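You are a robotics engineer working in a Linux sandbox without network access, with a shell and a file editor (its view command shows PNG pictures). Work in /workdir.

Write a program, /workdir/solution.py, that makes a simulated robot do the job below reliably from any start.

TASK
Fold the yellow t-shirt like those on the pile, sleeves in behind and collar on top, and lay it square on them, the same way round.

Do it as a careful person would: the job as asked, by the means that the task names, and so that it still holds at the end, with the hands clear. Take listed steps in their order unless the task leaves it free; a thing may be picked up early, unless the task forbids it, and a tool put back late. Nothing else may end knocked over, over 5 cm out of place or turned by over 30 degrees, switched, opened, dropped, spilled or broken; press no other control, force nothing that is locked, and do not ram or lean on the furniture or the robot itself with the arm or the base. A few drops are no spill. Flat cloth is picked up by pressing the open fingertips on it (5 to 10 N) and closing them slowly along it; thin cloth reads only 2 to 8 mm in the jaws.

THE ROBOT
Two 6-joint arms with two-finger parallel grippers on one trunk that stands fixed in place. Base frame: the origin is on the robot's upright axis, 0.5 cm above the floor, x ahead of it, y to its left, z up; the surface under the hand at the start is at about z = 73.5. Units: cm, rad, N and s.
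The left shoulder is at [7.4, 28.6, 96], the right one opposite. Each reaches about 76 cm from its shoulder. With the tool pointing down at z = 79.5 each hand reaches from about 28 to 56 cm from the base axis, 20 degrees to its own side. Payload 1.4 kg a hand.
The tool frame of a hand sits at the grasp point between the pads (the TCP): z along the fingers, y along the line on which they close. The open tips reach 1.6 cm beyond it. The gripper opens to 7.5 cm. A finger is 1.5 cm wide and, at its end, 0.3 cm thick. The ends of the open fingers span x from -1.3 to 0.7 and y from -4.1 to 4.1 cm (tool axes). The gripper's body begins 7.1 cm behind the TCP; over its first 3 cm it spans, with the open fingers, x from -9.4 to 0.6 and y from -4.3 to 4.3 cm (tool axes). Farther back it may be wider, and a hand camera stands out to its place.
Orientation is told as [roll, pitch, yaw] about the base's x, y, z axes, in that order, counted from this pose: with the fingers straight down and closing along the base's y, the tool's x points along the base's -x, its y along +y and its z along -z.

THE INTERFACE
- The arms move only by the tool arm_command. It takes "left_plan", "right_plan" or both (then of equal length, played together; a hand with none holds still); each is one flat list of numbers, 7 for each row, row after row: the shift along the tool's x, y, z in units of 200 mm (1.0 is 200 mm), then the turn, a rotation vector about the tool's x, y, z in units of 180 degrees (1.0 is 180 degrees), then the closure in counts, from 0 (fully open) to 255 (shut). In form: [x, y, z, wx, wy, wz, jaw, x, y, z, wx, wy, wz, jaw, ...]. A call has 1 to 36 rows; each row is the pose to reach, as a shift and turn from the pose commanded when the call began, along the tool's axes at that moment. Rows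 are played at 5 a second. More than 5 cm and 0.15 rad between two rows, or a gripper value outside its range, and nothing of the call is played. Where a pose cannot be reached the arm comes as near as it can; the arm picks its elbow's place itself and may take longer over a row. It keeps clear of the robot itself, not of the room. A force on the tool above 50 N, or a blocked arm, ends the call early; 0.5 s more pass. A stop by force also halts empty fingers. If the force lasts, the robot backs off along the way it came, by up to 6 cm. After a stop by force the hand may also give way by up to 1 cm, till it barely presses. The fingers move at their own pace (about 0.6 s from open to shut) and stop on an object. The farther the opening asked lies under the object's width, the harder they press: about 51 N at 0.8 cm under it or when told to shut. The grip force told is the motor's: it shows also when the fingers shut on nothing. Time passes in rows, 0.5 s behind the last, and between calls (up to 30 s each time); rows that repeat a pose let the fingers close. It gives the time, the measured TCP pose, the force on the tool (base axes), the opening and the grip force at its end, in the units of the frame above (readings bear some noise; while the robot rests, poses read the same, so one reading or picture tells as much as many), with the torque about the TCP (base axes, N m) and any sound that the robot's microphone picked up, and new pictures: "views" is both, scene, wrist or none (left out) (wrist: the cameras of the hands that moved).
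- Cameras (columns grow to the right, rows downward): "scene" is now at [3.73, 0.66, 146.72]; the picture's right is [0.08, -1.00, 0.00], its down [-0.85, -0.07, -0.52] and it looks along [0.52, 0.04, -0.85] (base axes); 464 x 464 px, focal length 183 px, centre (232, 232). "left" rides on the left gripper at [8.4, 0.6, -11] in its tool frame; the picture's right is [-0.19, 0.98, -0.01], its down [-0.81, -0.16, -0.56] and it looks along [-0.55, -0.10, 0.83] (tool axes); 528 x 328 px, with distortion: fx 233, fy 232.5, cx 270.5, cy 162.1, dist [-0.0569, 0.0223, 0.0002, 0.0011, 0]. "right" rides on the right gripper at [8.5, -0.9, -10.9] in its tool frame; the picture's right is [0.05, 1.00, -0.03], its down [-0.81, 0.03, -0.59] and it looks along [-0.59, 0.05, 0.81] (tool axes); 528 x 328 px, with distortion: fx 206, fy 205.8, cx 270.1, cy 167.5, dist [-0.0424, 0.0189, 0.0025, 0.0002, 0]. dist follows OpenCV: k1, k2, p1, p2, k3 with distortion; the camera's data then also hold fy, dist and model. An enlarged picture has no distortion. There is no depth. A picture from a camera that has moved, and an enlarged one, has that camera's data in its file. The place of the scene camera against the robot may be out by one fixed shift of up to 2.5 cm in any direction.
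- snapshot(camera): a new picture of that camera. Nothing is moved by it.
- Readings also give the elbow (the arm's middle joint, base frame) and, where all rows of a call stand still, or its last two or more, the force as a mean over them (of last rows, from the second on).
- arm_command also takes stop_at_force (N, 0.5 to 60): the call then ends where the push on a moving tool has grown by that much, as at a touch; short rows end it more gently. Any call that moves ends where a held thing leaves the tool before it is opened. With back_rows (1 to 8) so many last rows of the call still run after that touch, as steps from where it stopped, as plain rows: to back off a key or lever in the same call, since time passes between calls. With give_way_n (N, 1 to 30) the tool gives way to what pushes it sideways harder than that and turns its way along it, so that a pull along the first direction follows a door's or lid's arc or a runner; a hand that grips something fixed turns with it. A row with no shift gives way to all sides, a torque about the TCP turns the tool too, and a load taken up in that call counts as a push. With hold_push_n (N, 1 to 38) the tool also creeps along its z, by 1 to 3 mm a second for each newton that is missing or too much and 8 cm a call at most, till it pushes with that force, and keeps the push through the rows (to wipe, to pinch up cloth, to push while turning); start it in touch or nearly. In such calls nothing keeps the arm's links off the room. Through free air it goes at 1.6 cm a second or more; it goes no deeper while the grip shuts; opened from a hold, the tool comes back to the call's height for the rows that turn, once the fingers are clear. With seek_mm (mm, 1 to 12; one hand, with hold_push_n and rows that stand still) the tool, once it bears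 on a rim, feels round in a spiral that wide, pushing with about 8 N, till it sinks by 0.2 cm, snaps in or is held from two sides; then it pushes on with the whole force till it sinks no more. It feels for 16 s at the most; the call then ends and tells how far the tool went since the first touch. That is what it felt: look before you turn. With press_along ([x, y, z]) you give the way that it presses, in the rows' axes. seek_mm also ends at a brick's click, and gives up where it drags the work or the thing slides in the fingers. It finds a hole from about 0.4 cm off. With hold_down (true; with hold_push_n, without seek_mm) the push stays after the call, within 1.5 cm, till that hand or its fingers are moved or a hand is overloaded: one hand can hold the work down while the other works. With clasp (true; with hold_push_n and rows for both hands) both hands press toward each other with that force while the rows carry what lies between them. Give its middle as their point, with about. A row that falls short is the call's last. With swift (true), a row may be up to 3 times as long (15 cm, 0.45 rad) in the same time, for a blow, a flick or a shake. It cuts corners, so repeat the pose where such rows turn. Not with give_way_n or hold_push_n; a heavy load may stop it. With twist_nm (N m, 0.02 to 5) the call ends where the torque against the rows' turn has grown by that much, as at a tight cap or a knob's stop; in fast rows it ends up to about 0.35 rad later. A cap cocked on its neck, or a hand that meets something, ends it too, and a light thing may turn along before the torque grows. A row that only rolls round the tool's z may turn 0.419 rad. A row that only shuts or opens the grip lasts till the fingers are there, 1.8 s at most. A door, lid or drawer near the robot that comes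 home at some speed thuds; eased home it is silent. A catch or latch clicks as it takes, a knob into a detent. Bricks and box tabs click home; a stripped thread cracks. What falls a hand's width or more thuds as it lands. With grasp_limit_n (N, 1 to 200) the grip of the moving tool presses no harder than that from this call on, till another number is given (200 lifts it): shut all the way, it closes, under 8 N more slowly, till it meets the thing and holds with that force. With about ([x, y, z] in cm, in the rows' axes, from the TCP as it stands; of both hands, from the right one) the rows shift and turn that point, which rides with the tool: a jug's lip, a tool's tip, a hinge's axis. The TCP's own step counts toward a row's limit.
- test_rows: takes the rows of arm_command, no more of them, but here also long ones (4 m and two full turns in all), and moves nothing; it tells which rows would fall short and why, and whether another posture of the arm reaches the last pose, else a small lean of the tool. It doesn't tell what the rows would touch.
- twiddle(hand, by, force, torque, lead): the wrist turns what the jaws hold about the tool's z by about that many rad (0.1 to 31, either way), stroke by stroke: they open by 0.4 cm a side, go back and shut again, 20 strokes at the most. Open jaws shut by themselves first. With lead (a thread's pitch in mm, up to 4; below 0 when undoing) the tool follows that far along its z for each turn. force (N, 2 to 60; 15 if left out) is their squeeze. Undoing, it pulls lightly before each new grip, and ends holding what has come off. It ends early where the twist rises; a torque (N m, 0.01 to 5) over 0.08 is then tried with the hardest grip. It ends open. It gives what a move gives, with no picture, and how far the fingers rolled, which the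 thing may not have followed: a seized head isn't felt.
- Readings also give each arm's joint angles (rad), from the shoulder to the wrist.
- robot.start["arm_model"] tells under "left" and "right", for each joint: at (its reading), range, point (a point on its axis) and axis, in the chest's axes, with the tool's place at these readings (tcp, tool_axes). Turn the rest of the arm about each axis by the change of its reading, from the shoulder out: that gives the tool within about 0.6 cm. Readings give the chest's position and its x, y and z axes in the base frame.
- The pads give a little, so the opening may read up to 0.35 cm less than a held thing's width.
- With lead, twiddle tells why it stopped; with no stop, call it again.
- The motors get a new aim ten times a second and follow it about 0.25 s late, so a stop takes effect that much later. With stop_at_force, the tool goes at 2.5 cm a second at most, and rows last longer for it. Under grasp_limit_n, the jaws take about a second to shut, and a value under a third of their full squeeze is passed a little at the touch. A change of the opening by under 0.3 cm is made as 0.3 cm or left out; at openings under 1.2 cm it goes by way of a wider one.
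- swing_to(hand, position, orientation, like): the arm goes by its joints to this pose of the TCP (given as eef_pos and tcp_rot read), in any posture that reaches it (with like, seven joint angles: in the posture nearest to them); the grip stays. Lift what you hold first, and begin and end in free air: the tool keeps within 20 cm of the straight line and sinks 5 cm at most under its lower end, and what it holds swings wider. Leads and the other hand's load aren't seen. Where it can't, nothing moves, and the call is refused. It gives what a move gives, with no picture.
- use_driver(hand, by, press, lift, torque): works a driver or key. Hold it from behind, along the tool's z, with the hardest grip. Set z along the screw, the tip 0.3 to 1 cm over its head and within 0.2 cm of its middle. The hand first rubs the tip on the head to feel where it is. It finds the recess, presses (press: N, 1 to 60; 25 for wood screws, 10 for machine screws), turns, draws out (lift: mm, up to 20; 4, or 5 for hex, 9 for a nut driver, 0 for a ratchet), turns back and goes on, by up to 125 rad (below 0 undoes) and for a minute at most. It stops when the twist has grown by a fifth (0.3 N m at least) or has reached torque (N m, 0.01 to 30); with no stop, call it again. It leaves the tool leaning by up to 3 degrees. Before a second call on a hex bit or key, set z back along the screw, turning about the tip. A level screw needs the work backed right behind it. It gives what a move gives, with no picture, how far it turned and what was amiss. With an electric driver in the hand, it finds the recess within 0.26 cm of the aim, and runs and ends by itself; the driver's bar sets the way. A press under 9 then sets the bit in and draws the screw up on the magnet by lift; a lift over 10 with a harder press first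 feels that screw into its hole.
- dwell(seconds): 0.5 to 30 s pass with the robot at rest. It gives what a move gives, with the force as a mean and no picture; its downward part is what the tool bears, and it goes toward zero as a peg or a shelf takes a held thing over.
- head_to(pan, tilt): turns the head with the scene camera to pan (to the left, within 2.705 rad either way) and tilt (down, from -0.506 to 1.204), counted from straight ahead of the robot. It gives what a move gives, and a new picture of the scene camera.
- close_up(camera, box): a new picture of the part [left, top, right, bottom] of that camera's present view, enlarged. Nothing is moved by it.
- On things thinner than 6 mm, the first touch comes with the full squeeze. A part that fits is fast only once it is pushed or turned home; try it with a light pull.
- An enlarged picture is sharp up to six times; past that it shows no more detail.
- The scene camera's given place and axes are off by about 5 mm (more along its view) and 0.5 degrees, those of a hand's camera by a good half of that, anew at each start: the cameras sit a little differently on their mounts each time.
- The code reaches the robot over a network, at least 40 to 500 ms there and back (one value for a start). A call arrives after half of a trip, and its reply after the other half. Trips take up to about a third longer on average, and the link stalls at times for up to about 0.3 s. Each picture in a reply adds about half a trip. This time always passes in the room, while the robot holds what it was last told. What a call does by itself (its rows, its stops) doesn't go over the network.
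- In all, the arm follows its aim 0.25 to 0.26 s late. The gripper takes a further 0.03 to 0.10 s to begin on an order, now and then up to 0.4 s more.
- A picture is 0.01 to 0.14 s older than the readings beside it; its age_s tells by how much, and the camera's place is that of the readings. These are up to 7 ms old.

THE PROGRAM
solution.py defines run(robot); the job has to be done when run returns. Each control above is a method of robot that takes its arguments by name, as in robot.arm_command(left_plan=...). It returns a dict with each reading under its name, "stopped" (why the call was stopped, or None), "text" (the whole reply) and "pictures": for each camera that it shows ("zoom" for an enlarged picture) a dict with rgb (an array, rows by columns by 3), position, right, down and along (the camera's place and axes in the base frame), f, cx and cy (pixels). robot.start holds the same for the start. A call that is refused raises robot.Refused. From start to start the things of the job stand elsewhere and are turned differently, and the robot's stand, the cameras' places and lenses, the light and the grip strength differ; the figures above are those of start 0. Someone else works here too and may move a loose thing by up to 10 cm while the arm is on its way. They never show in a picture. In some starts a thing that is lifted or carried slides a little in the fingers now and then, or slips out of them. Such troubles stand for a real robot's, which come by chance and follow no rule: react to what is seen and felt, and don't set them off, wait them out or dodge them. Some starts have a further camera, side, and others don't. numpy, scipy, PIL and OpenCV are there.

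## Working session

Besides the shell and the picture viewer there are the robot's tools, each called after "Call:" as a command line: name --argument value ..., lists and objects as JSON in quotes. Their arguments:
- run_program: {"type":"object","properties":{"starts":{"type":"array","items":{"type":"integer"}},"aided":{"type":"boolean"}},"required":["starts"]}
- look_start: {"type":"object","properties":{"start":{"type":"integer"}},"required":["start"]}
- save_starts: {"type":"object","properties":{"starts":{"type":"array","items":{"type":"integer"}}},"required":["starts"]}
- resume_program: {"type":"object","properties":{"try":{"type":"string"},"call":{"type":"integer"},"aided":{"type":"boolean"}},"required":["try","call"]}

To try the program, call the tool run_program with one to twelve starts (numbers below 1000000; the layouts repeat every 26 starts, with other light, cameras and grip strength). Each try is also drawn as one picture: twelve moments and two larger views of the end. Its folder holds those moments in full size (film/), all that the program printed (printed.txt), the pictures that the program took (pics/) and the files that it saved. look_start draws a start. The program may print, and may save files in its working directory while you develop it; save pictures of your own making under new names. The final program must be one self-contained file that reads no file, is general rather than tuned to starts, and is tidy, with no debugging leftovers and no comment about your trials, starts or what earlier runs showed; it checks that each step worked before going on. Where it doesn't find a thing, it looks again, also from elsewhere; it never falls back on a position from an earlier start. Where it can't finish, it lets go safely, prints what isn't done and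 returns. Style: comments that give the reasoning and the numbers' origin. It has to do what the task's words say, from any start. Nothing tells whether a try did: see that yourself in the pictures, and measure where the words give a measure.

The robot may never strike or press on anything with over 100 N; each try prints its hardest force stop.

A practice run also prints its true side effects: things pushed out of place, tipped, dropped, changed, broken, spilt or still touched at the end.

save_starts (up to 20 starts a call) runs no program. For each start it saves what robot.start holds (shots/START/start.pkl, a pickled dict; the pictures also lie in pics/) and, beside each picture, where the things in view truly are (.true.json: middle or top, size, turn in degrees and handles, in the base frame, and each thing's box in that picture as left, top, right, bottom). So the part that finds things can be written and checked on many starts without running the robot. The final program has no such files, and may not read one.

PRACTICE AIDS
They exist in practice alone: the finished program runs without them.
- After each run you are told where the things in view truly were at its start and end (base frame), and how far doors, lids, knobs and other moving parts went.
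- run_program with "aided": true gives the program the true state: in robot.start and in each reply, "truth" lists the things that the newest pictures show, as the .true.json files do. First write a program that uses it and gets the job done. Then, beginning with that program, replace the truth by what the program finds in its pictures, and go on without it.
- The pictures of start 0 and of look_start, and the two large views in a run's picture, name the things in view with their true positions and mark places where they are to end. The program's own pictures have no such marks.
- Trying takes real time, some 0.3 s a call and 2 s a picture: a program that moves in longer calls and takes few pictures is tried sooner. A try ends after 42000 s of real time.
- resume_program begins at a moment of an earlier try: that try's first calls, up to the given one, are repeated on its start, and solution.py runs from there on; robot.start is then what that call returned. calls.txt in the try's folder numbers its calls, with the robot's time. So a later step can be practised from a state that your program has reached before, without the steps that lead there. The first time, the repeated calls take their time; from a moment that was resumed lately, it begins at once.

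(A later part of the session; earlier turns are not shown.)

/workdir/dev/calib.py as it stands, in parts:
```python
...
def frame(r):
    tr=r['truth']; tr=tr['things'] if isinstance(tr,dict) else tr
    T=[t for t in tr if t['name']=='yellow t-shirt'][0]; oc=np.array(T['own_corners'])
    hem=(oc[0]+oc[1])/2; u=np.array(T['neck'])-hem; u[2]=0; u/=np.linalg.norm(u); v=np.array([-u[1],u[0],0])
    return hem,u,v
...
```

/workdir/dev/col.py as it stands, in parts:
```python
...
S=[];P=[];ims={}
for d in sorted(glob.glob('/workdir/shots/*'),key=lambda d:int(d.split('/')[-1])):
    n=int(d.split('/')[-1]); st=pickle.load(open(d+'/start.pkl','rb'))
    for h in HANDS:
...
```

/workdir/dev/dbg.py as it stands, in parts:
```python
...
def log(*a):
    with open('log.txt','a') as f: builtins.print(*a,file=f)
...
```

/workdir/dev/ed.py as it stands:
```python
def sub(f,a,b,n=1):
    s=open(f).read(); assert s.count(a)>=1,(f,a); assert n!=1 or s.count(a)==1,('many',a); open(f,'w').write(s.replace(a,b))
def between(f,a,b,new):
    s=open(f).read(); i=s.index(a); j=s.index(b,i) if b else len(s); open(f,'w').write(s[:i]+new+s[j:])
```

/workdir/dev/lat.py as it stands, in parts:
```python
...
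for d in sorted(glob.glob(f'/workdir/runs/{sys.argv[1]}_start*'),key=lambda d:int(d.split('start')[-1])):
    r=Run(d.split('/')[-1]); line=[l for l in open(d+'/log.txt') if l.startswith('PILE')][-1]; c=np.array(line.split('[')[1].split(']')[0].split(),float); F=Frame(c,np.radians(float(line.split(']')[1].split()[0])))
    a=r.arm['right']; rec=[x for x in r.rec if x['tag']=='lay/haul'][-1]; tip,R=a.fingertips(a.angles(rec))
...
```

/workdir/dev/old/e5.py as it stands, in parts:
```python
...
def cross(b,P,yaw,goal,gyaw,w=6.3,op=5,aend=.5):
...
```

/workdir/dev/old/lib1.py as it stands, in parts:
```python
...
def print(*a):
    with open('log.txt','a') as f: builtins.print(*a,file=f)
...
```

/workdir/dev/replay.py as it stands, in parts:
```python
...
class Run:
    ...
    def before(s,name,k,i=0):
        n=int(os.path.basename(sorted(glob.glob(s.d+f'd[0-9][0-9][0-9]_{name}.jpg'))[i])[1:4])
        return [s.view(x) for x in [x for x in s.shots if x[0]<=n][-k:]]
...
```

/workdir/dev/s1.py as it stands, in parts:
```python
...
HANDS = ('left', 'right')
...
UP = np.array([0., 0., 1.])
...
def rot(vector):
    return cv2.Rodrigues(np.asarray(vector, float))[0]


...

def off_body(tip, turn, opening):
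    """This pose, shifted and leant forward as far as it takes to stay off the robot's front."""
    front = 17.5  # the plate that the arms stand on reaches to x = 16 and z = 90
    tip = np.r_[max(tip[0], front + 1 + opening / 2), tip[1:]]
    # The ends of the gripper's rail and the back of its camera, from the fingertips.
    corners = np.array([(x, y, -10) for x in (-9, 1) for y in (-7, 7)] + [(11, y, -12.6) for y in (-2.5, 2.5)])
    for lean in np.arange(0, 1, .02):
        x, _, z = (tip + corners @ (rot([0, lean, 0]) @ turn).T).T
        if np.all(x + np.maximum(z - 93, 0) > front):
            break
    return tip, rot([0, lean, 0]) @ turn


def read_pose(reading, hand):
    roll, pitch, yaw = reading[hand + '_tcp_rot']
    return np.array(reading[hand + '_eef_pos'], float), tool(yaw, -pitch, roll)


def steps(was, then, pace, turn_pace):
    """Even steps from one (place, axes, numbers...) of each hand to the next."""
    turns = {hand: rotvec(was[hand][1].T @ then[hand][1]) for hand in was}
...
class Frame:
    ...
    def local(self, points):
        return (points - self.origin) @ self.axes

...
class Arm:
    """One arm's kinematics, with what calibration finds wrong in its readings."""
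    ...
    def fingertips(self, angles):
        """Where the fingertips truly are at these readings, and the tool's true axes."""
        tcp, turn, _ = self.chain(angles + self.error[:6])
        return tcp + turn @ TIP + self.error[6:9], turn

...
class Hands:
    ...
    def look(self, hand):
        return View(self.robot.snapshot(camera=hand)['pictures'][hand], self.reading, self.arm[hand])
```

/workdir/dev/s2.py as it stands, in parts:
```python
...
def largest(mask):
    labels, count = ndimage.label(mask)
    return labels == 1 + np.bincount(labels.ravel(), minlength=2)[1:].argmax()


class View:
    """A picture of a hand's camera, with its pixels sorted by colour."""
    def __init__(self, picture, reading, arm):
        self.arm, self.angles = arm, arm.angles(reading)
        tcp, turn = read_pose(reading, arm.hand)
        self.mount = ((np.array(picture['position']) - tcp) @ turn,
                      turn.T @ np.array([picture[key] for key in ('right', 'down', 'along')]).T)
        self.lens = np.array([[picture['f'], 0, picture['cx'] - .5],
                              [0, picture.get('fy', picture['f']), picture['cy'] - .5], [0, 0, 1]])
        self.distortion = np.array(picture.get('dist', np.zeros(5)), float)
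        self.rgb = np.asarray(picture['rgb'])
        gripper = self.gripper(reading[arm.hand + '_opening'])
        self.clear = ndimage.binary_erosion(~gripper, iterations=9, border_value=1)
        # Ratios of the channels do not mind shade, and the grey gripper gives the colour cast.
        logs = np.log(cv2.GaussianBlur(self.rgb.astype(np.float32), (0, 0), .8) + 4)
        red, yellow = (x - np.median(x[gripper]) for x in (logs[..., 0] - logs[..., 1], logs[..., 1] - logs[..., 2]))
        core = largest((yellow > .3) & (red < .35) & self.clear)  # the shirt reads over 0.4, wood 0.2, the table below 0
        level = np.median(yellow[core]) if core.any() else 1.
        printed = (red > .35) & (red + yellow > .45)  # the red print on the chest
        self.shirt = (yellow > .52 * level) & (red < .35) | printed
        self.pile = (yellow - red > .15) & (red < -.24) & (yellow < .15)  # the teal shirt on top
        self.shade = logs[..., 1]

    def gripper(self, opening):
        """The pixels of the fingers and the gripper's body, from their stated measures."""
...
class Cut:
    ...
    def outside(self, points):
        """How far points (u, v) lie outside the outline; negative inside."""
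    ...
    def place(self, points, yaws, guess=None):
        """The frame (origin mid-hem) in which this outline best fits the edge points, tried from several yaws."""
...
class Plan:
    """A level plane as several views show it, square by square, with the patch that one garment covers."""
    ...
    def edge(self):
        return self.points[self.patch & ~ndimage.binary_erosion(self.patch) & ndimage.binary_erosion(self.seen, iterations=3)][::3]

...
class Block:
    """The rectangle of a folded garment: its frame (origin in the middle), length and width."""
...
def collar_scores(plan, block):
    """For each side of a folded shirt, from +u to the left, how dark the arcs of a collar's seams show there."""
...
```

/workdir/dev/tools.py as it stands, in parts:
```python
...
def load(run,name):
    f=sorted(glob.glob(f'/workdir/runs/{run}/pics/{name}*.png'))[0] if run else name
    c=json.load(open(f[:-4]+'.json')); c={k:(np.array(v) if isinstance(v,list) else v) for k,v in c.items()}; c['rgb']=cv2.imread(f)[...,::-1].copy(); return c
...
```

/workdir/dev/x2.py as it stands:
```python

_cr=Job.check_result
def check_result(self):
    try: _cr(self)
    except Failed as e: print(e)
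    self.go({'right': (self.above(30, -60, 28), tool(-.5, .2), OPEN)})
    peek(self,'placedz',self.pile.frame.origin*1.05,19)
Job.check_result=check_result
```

View /workdir/dev/v.png

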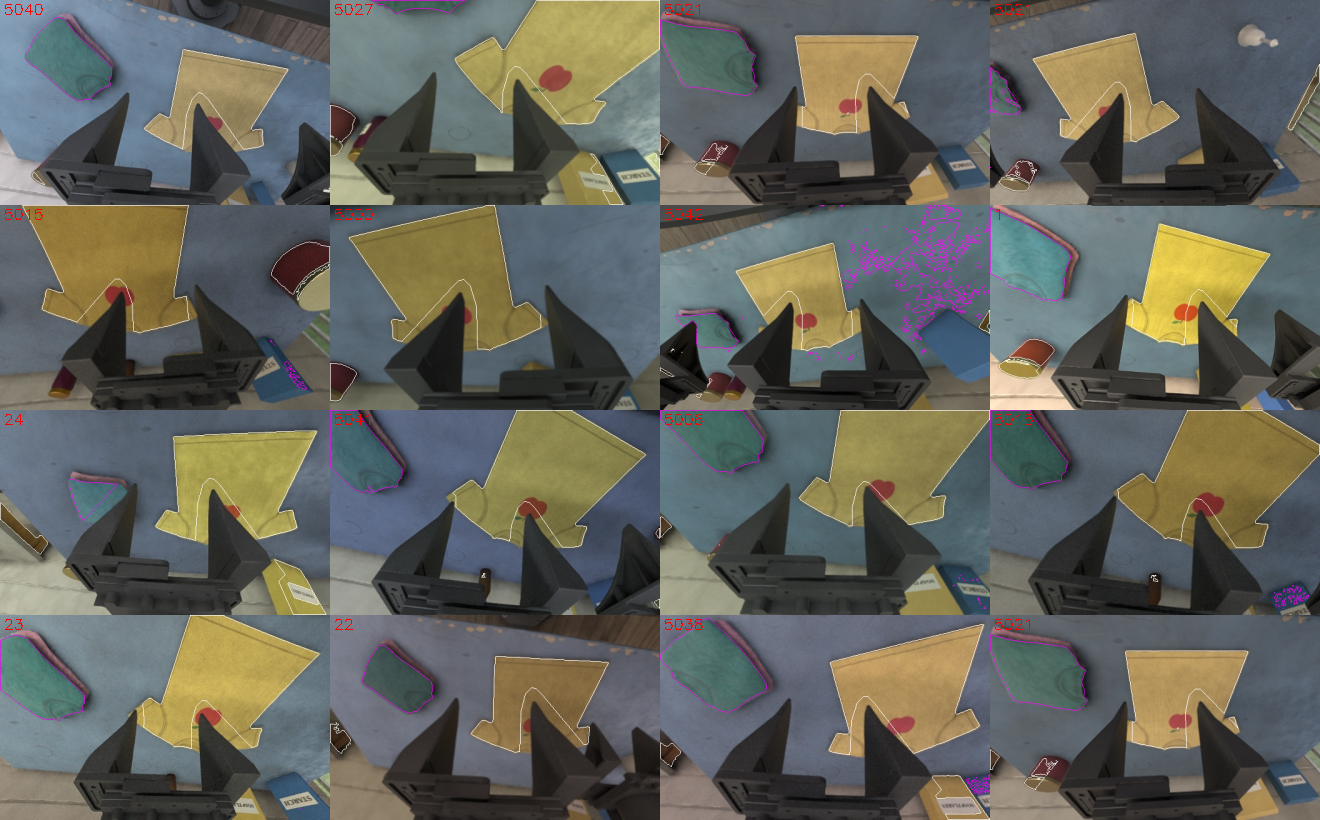

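```bash
cd /workdir/dev; cp s1.py old/s1_028.py; cp s2.py old/s2_028.py; python - <<'E'
from ed import *
between('s1.py',"def off_body(","def read_pose(",'''def off_body(tip, turn, opening):
    """This pose, shifted and leant away from the robot as far as it takes to stay off the plate that its arms stand on."""
    def from_plate(points):  # it reaches to x = 16 and y = 44 either way, and there is room to lean in above z = 93
        x, y, z = np.transpose(points)
        return np.array([np.maximum(x + np.maximum(z - 93, 0) - 16, 0), y - np.clip(y, -44, 44), 0 * z])

    tip = np.maximum(tip, (16.5, -np.inf, -np.inf))
    room = np.linalg.norm(from_plate(tip))
    away = from_plate(tip) / room
    tip = tip + away * max(2.5 + opening / 2 - room, 0)
    # The ends of the gripper's rail and the back of its camera, from the fingertips.
    corners = np.array([(x, y, -10) for x in (-9, 1) for y in (-7, 7)] + [(11, y, -12.6) for y in (-2.5, 2.5)])
    for lean in np.arange(0, 1, .02):
        leant = rot(np.cross(UP, away) * lean) @ turn
        if np.linalg.norm(from_plate(tip + corners @ leant.T), axis=0).min() > 1.5:
            break
    return tip, leant


''')
sub('s2.py',"""        self.pile = (yellow - red > .15) & (red < -.24) & (yellow < .15)  # the teal shirt on top
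""","""        green, cool = yellow - red, (red < -.03) & (yellow < .15)  # most of what is cool in colour is the blue table
        table = np.percentile(green[cool], 40) if cool.any() else 0.
        self.pile = cool & (green > table + .16) & (red < -.22)  # the teal shirt on top reads about 0.35 greener
""")
E
cat > col2.py <<'E'
from replay import *
D=[]
for d in sorted(glob.glob('/workdir/shots/*')):
    st=pickle.load(open(d+'/start.pkl','rb'))
    for h in HANDS:
        v=View(st['pictures'][h],st,Arm(st,h)); m=v.pile&v.clear; big=largest(ndimage.binary_opening(m,iterations=2))
        logs = np.log(cv2.GaussianBlur(v.rgb.astype(np.float32), (0, 0), .8) + 4); g=v.gripper(7.5)
        red, yellow = (x - np.median(x[g]) for x in (logs[..., 0] - logs[..., 1], logs[..., 1] - logs[..., 2]))
        green,cool=yellow-red,(red<-.03)&(yellow<.15); t=np.percentile(green[cool],40)
        D.append((int(d.split('/')[-1]),h=='right',t,np.median(green[big])-t if big.sum()>1500 and h=='right' else np.nan,(m&~ndimage.binary_dilation(big,iterations=5)).sum()))
D=np.array(D,float); print(np.nanpercentile(D[:,2:],(0,2,10,50,90,98,100),axis=0)); print(D[np.argsort(-D[:,4])[:5]]); print(D[np.argsort(D[:,3])[:5]])
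for d in sorted(glob.glob('/workdir/runs/020_start*'))+sorted(glob.glob('/workdir/runs/028_start*')):
    r=Run(d.split('/')[-1]); line=[l for l in open(d+'/log.txt') if l.startswith('PILE')][-1]; c=np.array(line.split('[')[1].split(']')[0].split(),float)
    plan=Plan(r.before('pile',3,-1),c,22,'pile'); b=min((Block(plan,a) for a in(0,.8)),key=lambda b:np.ptp(b.points[:,:2],axis=0).prod())
    p2=Plan(r.before('turned',4,-1),np.array([46,2,r.table+.4]),36); F=r.cut.place(p2.edge(),np.arange(0,2*np.pi,np.pi/4))
    print(d[14:],np.array(line.split(']')[1].split()[1:3],float),np.array([b.length,b.width]),(b.frame.origin-c)[:2],np.sort(collar_scores(plan,b))[-2:]*1000,'flat',np.round(np.abs(r.cut.outside(F.local(p2.edge()))).mean(),2),round(p2.area))
E
python col2.py
```

```text
[[  -0.14    0.21    0.  ]
 [  -0.12    0.23    0.  ]
 [  -0.08    0.27    0.  ]
 [  -0.01    0.37    0.  ]
 [   0.07    0.48   65.2 ]
 [   0.12    0.59 1291.7 ]
 [   0.13    0.64 1926.  ]]
[[5058.      1.     -0.07    0.55 1926.  ]
 [5035.      1.     -0.07    0.48 1506.  ]
 [5015.      1.     -0.05    0.53 1384.  ]
 [5000.      1.     -0.09    0.6  1382.  ]
 [  13.      0.     -0.08     nan 1167.  ]]
[[5036.      1.      0.04    0.21   18.  ]
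 [5033.      1.      0.08    0.23    0.  ]
 [5005.      1.      0.11    0.24   50.  ]
 [5034.      1.      0.06    0.25    1.  ]
 [5042.      1.      0.13    0.25   32.  ]]
020_start26 [18.36 16.75] [18.37 16.67] [ 0.04 -0.02] [12.   49.43] flat 0.85 1228
020_start27 [16.81 18.43] [16.8  18.38] [0.   0.01] [15.   49.47] flat 0.5 1265
020_start28 [18.32 16.67] [16.17 17.92] [ 0.04 -0.02] [10.96 46.52] flat 0.4 1237
020_start29 [16.74 18.22] [18.29 16.93] [0.06 0.03] [21.09 43.75] flat 0.58 1247
020_start34 [16.02 17.93] [15.95 17.82] [-0.07  0.03] [14.91 42.85] flat 2.06 1313
020_start35 [18.44 16.72] [18.49 16.84] [ 0.06 -0.06] [12.14 48.71] flat 0.76 1193
020_start41 [18.62 16.94] [18.47 16.77] [-0.1  -0.05] [12.81 42.01] flat 0.4 1268
020_start42 [18.14 16.56] [18.27 16.67] [-0.02 -0.08] [14.78 50.47] flat 0.52 1246
020_start48 [17.04 18.28] [16.97 18.26] [-0. -0.] [10.56 46.43] flat 0.63 1246
020_start50 [16.76 18.12] [16.74 18.13] [-0.05 -0.04] [ 8.47 43.6 ] flat 0.88 1177
028_start0 [18.49 16.64] [18.5  16.66] [ 0.09 -0.02] [10.32 38.71] flat 0.64 1279
028_start1 [16.85 18.32] [16.66 18.17] [-0.05 -0.03] [16.2  48.28] flat 0.39 1256
028_start11 [16.68 18.07] [16.49 17.94] [-0.08  0.02] [15.58 48.86] flat 0.62 1222
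028_start12 [16.7  18.23] [16.77 18.3 ] [ 0.02 -0.03] [12.2  46.72] flat 0.46 1253
028_start14 [18.   16.83] [17.92 16.76] [-0.02  0.06] [11.85 52.21] flat 0.68 1206
028_start15 [16.72 18.08] [18.37 16.96] [-0.05 -0.01] [12.87 49.64] flat 0.54 1273
028_start2 [16.47 18.32] [16.31 18.04] [-0.03 -0.03] [14.01 42.4 ] flat 0.52 1215
028_start3 [16.7  18.12] [16.57 18.22] [ 0.03 -0.03] [14.03 46.54] flat 0.65 1233
028_start5 [17.93 16.51] [18.05 16.74] [0.05 0.05] [11.54 43.69] flat 0.92 1177
028_start6 [18.18 16.65] [18.31 16.67] [ 0.02 -0.04] [14.65 46.21] flat 0.68 1216
028_start8 [16.55 18.15] [18.18 16.59] [-0.03  0.01] [18.58 52.31] flat 0.45 1245
028_start9 [18.46 16.75] [18.46 16.96] [0.06 0.05] [11.94 46.27] flat 0.58 1224
```

```bash
cd /workdir/dev && wc -l s1.py s2.py s3.py dbg.py x2.py mk.sh && cat mk.sh && cat s1.py
```

```text
  256 s1.py
  252 s2.py
  376 s3.py
   59 dbg.py
    8 x2.py
    2 mk.sh
  953 total
#!/bin/bash
cd /workdir/dev; cat s1.py s2.py s3.py dbg.py $* > ../solution.py; python -m py_compile ../solution.py
"""Fold the yellow t-shirt like those on the pile and lay it on them.

Lengths are in cm, angles in rad, forces in N.  Places on the shirt are (u, v):
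u from the hem toward the collar, v to the left of that direction.
"""
import re

import cv2
import numpy as np
from scipy import ndimage
from scipy.optimize import least_squares

HANDS = ('left', 'right')
SIDE = {'left': 1, 'right': -1}
UP = np.array([0., 0., 1.])
TIP = np.array([-.3, 0., 1.6])  # the middle between the fingertips, in the tool's axes
OPEN = 7.5
HELD = .05  # empty jaws read 0, one layer of the shirt 0.1, a ridge of it 0.2
PILE_RIM = 3.  # the height at which the upper of two folded shirts is widest


class Failed(Exception):
    """A step did not work and could not be made good."""


class Again(Failed):
    """A step did not work, but may after a new look."""


# ---------------------------------------------------------------- geometry

def rot(vector):
    return cv2.Rodrigues(np.asarray(vector, float))[0]


def rotvec(matrix):
    return cv2.Rodrigues(matrix)[0].ravel()


def wrap(angle):
    return (angle + np.pi) % (2 * np.pi) - np.pi


def tool(yaw, tilt=0., roll=0.):
    """The tool's axes; a positive tilt leans the fingertips toward the yaw's direction."""
    return rot([0, 0, yaw]) @ rot([0, -tilt, 0]) @ rot([roll, 0, 0]) @ np.diag([-1., 1., -1.])


def inward(hand, ahead, tilt):
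    """Jaws that close along `ahead`, the wrist leaning out to its own side and so clear of the other hand."""
    return tool(ahead - SIDE[hand] * np.pi / 2, tilt)


def off_body(tip, turn, opening):
    """This pose, shifted and leant away from the robot as far as it takes to stay off the plate that its arms stand on."""
    def from_plate(points):  # it reaches to x = 16 and y = 44 either way, and there is room to lean in above z = 93
        x, y, z = np.transpose(points)
        return np.array([np.maximum(x + np.maximum(z - 93, 0) - 16, 0), y - np.clip(y, -44, 44), 0 * z])

    tip = np.maximum(tip, (16.5, -np.inf, -np.inf))
    room = np.linalg.norm(from_plate(tip))
    away = from_plate(tip) / room
    tip = tip + away * max(2.5 + opening / 2 - room, 0)
    # The ends of the gripper's rail and the back of its camera, from the fingertips.
    corners = np.array([(x, y, -10) for x in (-9, 1) for y in (-7, 7)] + [(11, y, -12.6) for y in (-2.5, 2.5)])
    for lean in np.arange(0, 1, .02):
        leant = rot(np.cross(UP, away) * lean) @ turn
        if np.linalg.norm(from_plate(tip + corners @ leant.T), axis=0).min() > 1.5:
            break
    return tip, leant


def read_pose(reading, hand):
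    roll, pitch, yaw = reading[hand + '_tcp_rot']
    return np.array(reading[hand + '_eef_pos'], float), tool(yaw, -pitch, roll)


def steps(was, then, pace, turn_pace):
    """Even steps from one (place, axes, numbers...) of each hand to the next."""
    turns = {hand: rotvec(was[hand][1].T @ then[hand][1]) for hand in was}
    count = 1 + int(max(max(np.linalg.norm(then[hand][0] - was[hand][0]) / pace, np.linalg.norm(turns[hand]) / turn_pace)
                        for hand in was))
    for t in np.arange(1, count + 1) / count:
        yield {hand: tuple(a @ rot(turns[hand] * t) if np.ndim(a) == 2 else a + (b - a) * t
                           for a, b in zip(was[hand], then[hand])) for hand in was}


class Frame:
    """A level frame: its origin, and the direction of its u axis."""

    def __init__(self, origin, yaw):
        self.origin, self.yaw = np.array(origin, float), yaw
        self.axes = rot(UP * yaw)
        self.u, self.v = self.axes[:, 0], self.axes[:, 1]

    def at(self, u, v=0., z=0.):
        return self.origin + self.axes @ [u, v, z]

    def local(self, points):
        return (points - self.origin) @ self.axes

    def toward(self, other, part):
        return Frame(self.origin + part * (other.origin - self.origin), self.yaw + part * wrap(other.yaw - self.yaw))

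    def near(self, other, distance, angle):
        return np.linalg.norm((other.origin - self.origin)[:2]) < distance and abs(wrap(other.yaw - self.yaw)) < angle


# ---------------------------------------------------------------- the arms

class Arm:
    """One arm's kinematics, with what calibration finds wrong in its readings."""

    STIFFNESS = 100. * np.array([80, 80, 80, 20, 10, 10])  # N cm/rad: a push's force over the joints' lag
    # Kept off the joints' stops; the elbow farther, as a straight arm cannot press or give way.
    MARGIN = np.array([.05, .05, .42, .06, .05, .06])

    def __init__(self, start, hand):
        model = start['arm_model'][hand]
        self.hand = hand
        self.real = [i for i, (low, high) in enumerate(model['range']) if high > low]
        self.home, self.range, points, axes = (np.array(model[key], float)[self.real]
                                               for key in ('at', 'range', 'point', 'axis'))
        chest, turn = np.array(start['chest position']), np.array(start['chest axes'])
        self.points = points @ turn + chest
        self.axes = axes @ turn / np.linalg.norm(axes, axis=1)[:, None]
        self.tcp = np.array(model['tcp']) @ turn + chest
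        self.tool_axes = rot(rotvec((np.array(model['tool_axes']) @ turn).T @ tool(0))) @ tool(0)
        self.error = np.zeros(15)  # the joints' zeros (6), the base's shift (3), the camera's shift and turn (6)
        self.margin = self.MARGIN + [0, 0, 0, .2, 0, 0]  # wider while the wrist's zero is unknown
        self.rest(start, start[hand + '_opening'])

    def correct(self, error):
        self.error, self.margin = error, self.MARGIN
        self.wish = (*self.fingertips(self.guess), *self.wish[2:])

    def rest(self, reading, opening):
        """Go on from where the arm stands."""
        self.guess = self.angles(reading)
        self.aim = (*read_pose(reading, self.hand), opening)  # the last command, from which the rows count
        self.wish = (*self.fingertips(self.guess), opening, 0.)  # what that command was to bring about

    def angles(self, reading):
        return np.array(reading[self.hand + '_joint angles'])[self.real]

    def bearing(self, point):
        x, y, _ = point - self.points[0]
        return np.arctan2(y, x)

    def twist(self, point, turn):
        """About how far the wrist is rolled from the middle of its range in this pose."""
        return wrap(np.arctan2(-turn[0, 1], turn[1, 1]) - self.bearing(point))

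    def chain(self, angles):
        """The TCP, the tool's axes and the Jacobian at the fingertips."""
        turn, shift, points, axes = np.eye(3), np.zeros(3), [], []
        for point, axis, angle in zip(self.points, self.axes, angles - self.home):
            points.append(turn @ point + shift)
            axes.append(turn @ axis)
            turn = turn @ rot(axis * angle)
            shift = points[-1] - turn @ point
        tcp, turn, axes = turn @ self.tcp + shift, turn @ self.tool_axes, np.array(axes)
        return tcp, turn, np.hstack([np.cross(axes, tcp + turn @ TIP - points), axes]).T

    def fingertips(self, angles):
        """Where the fingertips truly are at these readings, and the tool's true axes."""
        tcp, turn, _ = self.chain(angles + self.error[:6])
        return tcp + turn @ TIP + self.error[6:9], turn

    def solve(self, tip, turn, press=0.):
        """Joint readings that put the fingertips at `tip`, leaning the tool only as far as reach demands."""
        zero = self.error[:6]
        low = self.range[:, 0] - np.minimum(zero, 0) + self.margin  # the stops bind readings and true angles alike
        high = self.range[:, 1] - np.maximum(zero, 0) - self.margin
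        weight = np.diag([1, 1, 1, 3, 3, 3])  # a lean of 1 rad weighs as much as a miss of 3 cm

        def miss(angles):
            at, now = self.fingertips(angles)
            return weight @ np.r_[at - tip, rotvec(now @ turn.T)]

        fit = least_squares(miss, np.clip(self.guess, low + .01, high - .01), lambda angles: weight @ self.chain(angles + zero)[2],
                            bounds=(low, high), xtol=1e-4, ftol=1e-3, gtol=1e-3, max_nfev=60)
        if np.linalg.norm(fit.fun[:3]) > 1.5:
            raise Failed(f'the {self.hand} hand cannot reach {np.round(tip)}')
        self.guess = fit.x
        return fit.x - press * fit.jac[2] / self.STIFFNESS  # soft joints press by being aimed past the touch

    def aim_for(self, wish):
        tip, turn, opening, press = self.wish = wish
        return (*self.chain(self.solve(*off_body(tip, turn, opening), press))[:2], opening)


class Hands:
    """Moves the fingertips in true (calibrated) coordinates."""

    def __init__(self, robot):
        self.robot = robot
        self.reading = dict(robot.start)
        self.arm = {hand: Arm(robot.start, hand) for hand in HANDS}

    def where(self, hand):
        return self.arm[hand].fingertips(self.arm[hand].angles(self.reading))

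    def gap(self, hand):
        return self.reading[hand + '_opening']

    def move(self, ways, pace=4.5):
        """Follow, for each hand, equally many (tip, axes, opening[, press]), at `pace` cm a row at the most."""
        aims = []
        for stage in zip(*ways.values()):
            was = {hand: self.arm[hand].wish for hand in ways}
            for wishes in steps(was, {hand: (*wish, 0.)[:4] for hand, wish in zip(ways, stage)}, pace, .135):
                aims.append({hand: self.arm[hand].aim_for(wishes[hand]) for hand in ways})
        shortfalls = 0
        while aims:
            rows = [{hand: self.arm[hand].aim for hand in ways}]
            for aim in aims:
                rows += steps(rows[-1], aim, 4.95, .148)  # the limits of a row
            played = rows[1:37]
            reply = self.play(played)
            short = re.search(r'out of reach.*?row (\d+)', reply['text'])  # such a row is the call's last
            if short:
                played, shortfalls = played[:int(short[1])], shortfalls + 1
            if reply['stopped'] or shortfalls > 6:
                for hand in ways:
                    self.arm[hand].rest(reply, played[0][hand][2])
                raise Again(f'a move ended early: {reply["stopped"] or "out of reach"}')
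            for hand, aim in played[-1].items():
                self.arm[hand].aim = aim
            aims = rows[1 + len(played):]

    def go(self, poses):
        """Travel through free air, turning each wrist the way that stays inside its range."""
        ways = {}
        for hand, pose in poses.items():
            arm = self.arm[hand]
            twists = [arm.twist(*end[:2]) for end in (arm.wish, pose)]
            middle = (arm.wish[0] + pose[0]) / 2
            turn = arm.wish[1] @ rot(rotvec(arm.wish[1].T @ pose[1]) / 2)
            ways[hand] = [(middle, turn if np.ptp(twists) < 2 else tool(arm.bearing(middle) + np.mean(twists), .1), pose[2]), pose]
        self.move(ways)

    def play(self, rows):
        plans = {}
        for hand in rows[0]:
            origin, axes, _ = self.arm[hand].aim
            plans[hand + '_plan'] = [float(x) for tcp, turn, opening in (row[hand] for row in rows) for x in (
                *(tcp - origin) @ axes / 20, *rotvec(axes.T @ turn) / np.pi, np.clip(255 * (1 - opening / OPEN), 0, 255))]
        reply = self.robot.arm_command(**plans)
        self.reading.update(reply)
        return reply

    def look(self, hand):
        return View(self.robot.snapshot(camera=hand)['pictures'][hand], self.reading, self.arm[hand])
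```

```bash
cd /workdir/dev && cat s2.py
```

```text
# ---------------------------------------------------------------- seeing

def largest(mask):
    labels, count = ndimage.label(mask)
    return labels == 1 + np.bincount(labels.ravel(), minlength=2)[1:].argmax()


class View:
    """A picture of a hand's camera, with its pixels sorted by colour."""

    def __init__(self, picture, reading, arm):
        self.arm, self.angles = arm, arm.angles(reading)
        tcp, turn = read_pose(reading, arm.hand)
        self.mount = ((np.array(picture['position']) - tcp) @ turn,
                      turn.T @ np.array([picture[key] for key in ('right', 'down', 'along')]).T)
        self.lens = np.array([[picture['f'], 0, picture['cx'] - .5],
                              [0, picture.get('fy', picture['f']), picture['cy'] - .5], [0, 0, 1]])
        self.distortion = np.array(picture.get('dist', np.zeros(5)), float)
        self.rgb = np.asarray(picture['rgb'])
        gripper = self.gripper(reading[arm.hand + '_opening'])
        self.clear = ndimage.binary_erosion(~gripper, iterations=9, border_value=1)
        # Ratios of the channels do not mind shade, and the grey gripper gives the colour cast.
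        logs = np.log(cv2.GaussianBlur(self.rgb.astype(np.float32), (0, 0), .8) + 4)
        red, yellow = (x - np.median(x[gripper]) for x in (logs[..., 0] - logs[..., 1], logs[..., 1] - logs[..., 2]))
        core = largest((yellow > .3) & (red < .35) & self.clear)  # the shirt reads over 0.4, wood 0.2, the table below 0
        level = np.median(yellow[core]) if core.any() else 1.
        printed = (red > .35) & (red + yellow > .45)  # the red print on the chest
        self.shirt = (yellow > .52 * level) & (red < .35) | printed
        green, cool = yellow - red, (red < -.03) & (yellow < .15)  # most of what is cool in colour is the blue table
        table = np.percentile(green[cool], 40) if cool.any() else 0.
        self.pile = cool & (green > table + .16) & (red < -.22)  # the teal shirt on top reads about 0.35 greener
        self.shade = logs[..., 1]

    def gripper(self, opening):
        """The pixels of the fingers and the gripper's body, from their stated measures."""
        finger = [(x, opening / 2 + y, z) for z, xs, ys in ((1.8, (-1.5, .9), (0, .5)), (-7.1, (-9.4, .9), (-.2, 2.6)))
                  for x in xs for y in ys]
        body = [(x, y, z) for x in (-9.4, .6) for y in (-6, 6) for z in (-6.4, -10)]
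        mask = np.zeros(self.rgb.shape[:2], np.uint8)
        for corners in (np.array(finger), np.array(finger) * [1, -1, 1], np.array(body)):
            pixels, seen = self.pixels((corners - self.mount[0]) @ self.mount[1])
            cv2.fillConvexPoly(mask, cv2.convexHull(np.int32(pixels[seen])), 1)
        return mask > 0

    def pixels(self, points):
        """Pixels of points given in the camera's axes, and which of them the lens model covers."""
        depth = np.maximum(points[..., 2], 1e-3)
        x, y = (np.clip(points[..., i] / depth, -3, 3) for i in (0, 1))
        r = x * x + y * y
        k1, k2, p1, p2, k3 = self.distortion
        gain = 1 + r * (k1 + r * (k2 + r * k3))
        bent = np.stack([x * gain + 2 * p1 * x * y + p2 * (r + 2 * x * x),
                         y * gain + 2 * p2 * x * y + p1 * (r + 2 * y * y)], -1)
        return bent @ self.lens[:2, :2] + self.lens[:2, 2], r < 3.5

    def rays(self, pixels):
        flat = cv2.undistortPoints(np.float64(pixels).reshape(-1, 1, 2), self.lens, self.distortion)[:, 0]
        return np.c_[flat, np.ones(len(flat))]

    def camera(self, error=None):
        """The camera's true place and axes."""
        error = self.arm.error if error is None else error
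        tcp, turn, _ = self.arm.chain(self.angles + error[:6])
        return tcp + error[6:9] + turn @ (self.mount[0] + error[9:12]), turn @ rot(error[12:]) @ self.mount[1]

    def sample(self, layer, points):
        """What a layer of this picture shows at a grid of points; 0 outside the picture."""
        place, axes = self.camera()
        pixels, seen = self.pixels((points - place) @ axes)
        pixels[~seen] = -9
        return cv2.remap(np.float32(layer), np.float32(pixels), None, cv2.INTER_LINEAR)

    def outline(self):
        """Rays to the shirt's edge, as far as the picture shows it."""
        shirt = largest(ndimage.binary_opening(self.shirt & self.clear, iterations=2))
        if shirt.sum() < 2000:
            return np.zeros((0, 3))
        edge = max(cv2.findContours(np.uint8(shirt), cv2.RETR_EXTERNAL, cv2.CHAIN_APPROX_NONE)[0], key=len)[::4, 0]
        edge = edge[ndimage.binary_erosion(self.clear, iterations=3)[edge[:, 1], edge[:, 0]]]
        return self.rays(edge) if len(edge) else np.zeros((0, 3))


def on_level(camera, rays, height):
    """Where a camera's rays meet a level plane, and at what depth."""
    rays = rays @ camera[1].T
    depth = (height - camera[0][2]) / np.minimum(rays[:, 2], -.1)
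    return camera[0] + rays * depth[:, None], depth


class Cut:
    """The outline of a t-shirt that lies flat."""

    # Half of it, as measured in a picture from above: hem corner, armpit, the cuff's two ends, top of the armhole,
    # foot, tip and dip of the collar.  Calibration fits its size and every corner anew.
    HALF = np.array([(0, 15.2), (23.3, 15.3), (21.9, 19), (30.5, 24.3), (35.7, 15.5), (39.1, 6.9), (40.4, 5.2), (39.3, 2.3)])

    def __init__(self, half=HALF):
        self.half = half
        self.corners = np.r_[half, half[::-1] * [1, -1]]
        self.length, self.side = half[-1, 0], half[:2, 1].mean()

    def outside(self, points):
        """How far points (u, v) lie outside the outline; negative inside."""
        edges = np.roll(self.corners, -1, 0) - self.corners
        off = points[:, None, :2] - self.corners
        off -= np.clip((off * edges).sum(2) / (edges * edges).sum(1), 0, 1)[..., None] * edges
        nearest = (off * off).sum(2).argmin(1)
        off, edge = off[np.arange(len(points)), nearest], edges[nearest]
        return np.hypot(*off.T) * np.sign(edge[:, 0] * off[:, 1] - edge[:, 1] * off[:, 0])

    def place(self, points, yaws, guess=None):
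        """The frame (origin mid-hem) in which this outline best fits the edge points, tried from several yaws."""
        fits = []
        for yaw in yaws:
            frame = guess or Frame(Frame(np.percentile(points, (10, 90), axis=0).mean(0), yaw).at(-self.length / 2), yaw)
            for reach in (8, 8, 4, 4, 2, 2, 1, 1, .5, .5):
                local = frame.local(points)
                miss = self.outside(local)
                du, dv = ((self.outside(local + step) - miss) / .01 for step in np.eye(3)[:2] * .01)
                trust = (1 + (miss / reach) ** 2) ** -.5 * (np.hypot(du, dv) < 1.1)
                slope = np.c_[du, dv, dv * local[:, 0] - du * local[:, 1]]
                u, v, turn = np.linalg.lstsq(slope * trust[:, None], miss * trust, rcond=None)[0]
                frame = Frame(frame.at(u, v), frame.yaw + turn)
            fits.append((np.minimum(np.abs(self.outside(frame.local(points))), 4).mean(), frame))
        return min(fits, key=lambda fit: fit[0])[1]


def adjust(views, height):
    """Fit both arms' errors and the flat shirt's place, height and cut to its outline in all the views.

    The readings come from the motors and can be 10 degrees and 3 cm out; one shirt seen from many postures shows by
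    how much.  Returns the two errors, the shirt's frame, its cut, and each view's median miss in pixels.
    """
    # What each unknown may be expected to be out by.  The wrist's joints are the loose ones; every view has some play.
    arm_spread = np.r_[[.02] * 3, .1, .06, .06, [2.5] * 3, [.25] * 3, [.005] * 3, 1.]
    shirt_spread = np.r_[20, 20, 1.5, .5, .05, [.3] * Cut.HALF.size]
    spread = np.r_[arm_spread, arm_spread, shirt_spread, [.005] * (6 * len(views))]
    shirt_part = 2 * len(arm_spread) + np.arange(len(shirt_spread))
    outlines = [view.outline() for view in views]
    rough = np.concatenate([on_level(view.camera(), rays, height)[0] for view, rays in zip(views, outlines)])
    first = Cut().place(rough[::5], np.arange(0, 2 * np.pi, np.pi / 6))

    def shirt_of(x):
        return Frame(first.origin + x[:3], first.yaw + x[3]), Cut((Cut.HALF + x[5:].reshape(-1, 2)) * (1 + x[4]))

    def misses(view, rays, x):
        frame, cut = shirt_of(x[16:-6])
        points, depth = on_level(view.camera(x[:15] + np.r_[x[-6:], np.zeros(9)]), rays, frame.origin[2])
        return cut.outside(frame.local(points)) * view.lens[0, 0] / depth + x[15]  # x[15]: blur shifts the edge

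    scaled = np.zeros(len(spread))
    for reach in (30, 20, 12, 8, 5, 3, 2, 1.5, 1, 1):  # pixels; what misses by more counts ever less
        normal, pull, left = 2 * np.eye(len(spread)), 2 * scaled, []
        for i, (view, rays) in enumerate(zip(views, outlines)):
            own = np.r_[16 * HANDS.index(view.arm.hand) + np.arange(16), shirt_part, shirt_part[-1] + 1 + 6 * i + np.arange(6)]
            x = (scaled * spread)[own]
            miss = misses(view, rays, x)
            slope = np.array([misses(view, rays, x + step) - miss for step in np.diag(spread[own] * 1e-5)]) / 1e-5
            trust = (np.abs(slope).max(0) < 1e3) / (1 + (miss / reach) ** 2)
            normal[np.ix_(own, own)] += slope * trust @ slope.T
            pull[own] += slope * trust @ miss
            left.append(np.median(np.abs(miss)))
        scaled -= np.linalg.solve(normal, pull)
    found = scaled * spread
    return (found[:15], found[16:31]), *shirt_of(found[shirt_part]), np.array(left)


class Plan:
    """A level plane as several views show it, square by square, with the patch that one garment covers."""

    CELL = .15

    def __init__(self, views, middle, half, garment='shirt', agreement=.7):
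        ticks = np.arange(half, -half, -self.CELL)
        self.views, self.middle, self.garment = views, middle, garment
        self.points = middle + np.dstack([*np.meshgrid(ticks, ticks, indexing='ij'), np.zeros((len(ticks),) * 2)])
        clear = [view.sample(view.clear, self.points) > .99 for view in views]
        votes = sum(view.sample(getattr(view, garment), self.points) * mask for view, mask in zip(views, clear))
        self.seen = np.any(clear, axis=0)
        # What stands above the plane falls elsewhere in each view, so the views must agree.
        self.patch = ndimage.binary_fill_holes(largest(ndimage.binary_opening(votes > agreement * sum(clear), iterations=2)))
        self.inside = self.points[self.patch]
        self.area = len(self.inside) * self.CELL ** 2

    def edge(self):
        return self.points[self.patch & ~ndimage.binary_erosion(self.patch) & ndimage.binary_erosion(self.seen, iterations=3)][::3]

    def long_way(self, about):
        """The direction of the patch's length, of the two the one nearer to a given one."""
        x, y = np.linalg.eigh(np.cov(self.inside[:, :2].T))[1][:, 1]
        return about + wrap(2 * (np.arctan2(y, x) - about)) / 2

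    def change(self, view, near, radius):
        """The area round a point in which a new view contradicts the patch, by more than parallax could."""
        points = self.points
        counts = (view.sample(view.clear, points) > .99) & self.seen & (np.linalg.norm((points - near)[..., :2], axis=2) < radius)
        garment = getattr(view, self.garment)
        gone = (ndimage.distance_transform_edt(self.patch, self.CELL) > 1.5) & (view.sample(garment | view.shirt, points) < .5)
        come = (ndimage.distance_transform_edt(~self.patch, self.CELL) > 2.5) & (view.sample(garment, points) > .5)
        return (counts & (gone | come)).sum() * self.CELL ** 2


def reach(points, axis, sign, across):
    """How far a patch's points go along an axis (0: u, 1: v), one way, at a place on the other axis."""
    off = np.abs(points[:, 1 - axis] - across)
    return sign * (sign * points[off < off.min() + .3, axis]).max()


class Block:
    """The rectangle of a folded garment: its frame (origin in the middle), length and width."""

    def __init__(self, plan, yaw):
        points = plan.inside

        # Of the turns near the expected one, the right one makes the patch's profiles sharpest.
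        def sharpness(turn):
            local = Frame(points.mean(0), turn).local(points[::3])
            return sum(np.square(np.histogram(local[:, i], np.arange(-40, 40, .47))[0], dtype=float).sum() for i in (0, 1))

        self.frame = Frame(points.mean(0), max(yaw + np.arange(-.6, .6, .013), key=sharpness))
        for _ in range(2):
            self.points = self.frame.local(points)
            sides = [self.border(1, sign) for sign in (-1, 1)]
            self.frame = Frame(self.frame.origin, self.frame.yaw + np.mean([np.polyfit(*side, 1)[0] for side in sides]))
        self.points = self.frame.local(points)
        ends = np.array([[np.median(self.border(axis, sign)[1]) for sign in (-1, 1)] for axis in (0, 1)])
        self.frame = Frame(self.frame.at(*ends.mean(1)), self.frame.yaw)
        self.points = self.frame.local(points)
        self.length, self.width = ends[:, 1] - ends[:, 0] + plan.CELL

    def border(self, axis, sign):
        places = np.linspace(*np.percentile(self.points[:, 1 - axis], (10, 90)), 15)
        return places, np.array([reach(self.points, axis, sign, across) for across in places])


def collar_scores(plan, block):
    """For each side of a folded shirt, from +u to the left, how dark the arcs of a collar's seams show there."""
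    angle, radius = np.meshgrid(np.linspace(-1, 1, 40), np.arange(2, 8, .1))
    scores = []
    for quarter, half in enumerate((block.length / 2, block.width / 2) * 2):
        frame = Frame(block.frame.at(0, 0, .7), block.frame.yaw + quarter * np.pi / 2)  # the top bulges over the rim
        arcs = frame.origin + np.dstack([half - radius * np.cos(angle), radius * np.sin(angle), 0 * angle]) @ frame.axes.T
        darkest = []
        for view in plan.views:
            shade, clear = (np.array([view.sample(layer, arcs + frame.v * v) for v in (-.5, 0, .5)])
                            for layer in (view.shade, view.clear & getattr(view, plan.garment)))
            dips = ndimage.gaussian_filter1d(shade, 6, axis=1) - ndimage.gaussian_filter1d(shade, 1.5, axis=1)
            darkest.append(np.median(dips * (ndimage.minimum_filter1d(clear, 21, axis=1) > .5), axis=2).max())
        scores.append(np.mean(darkest))
    return np.array(scores)
```

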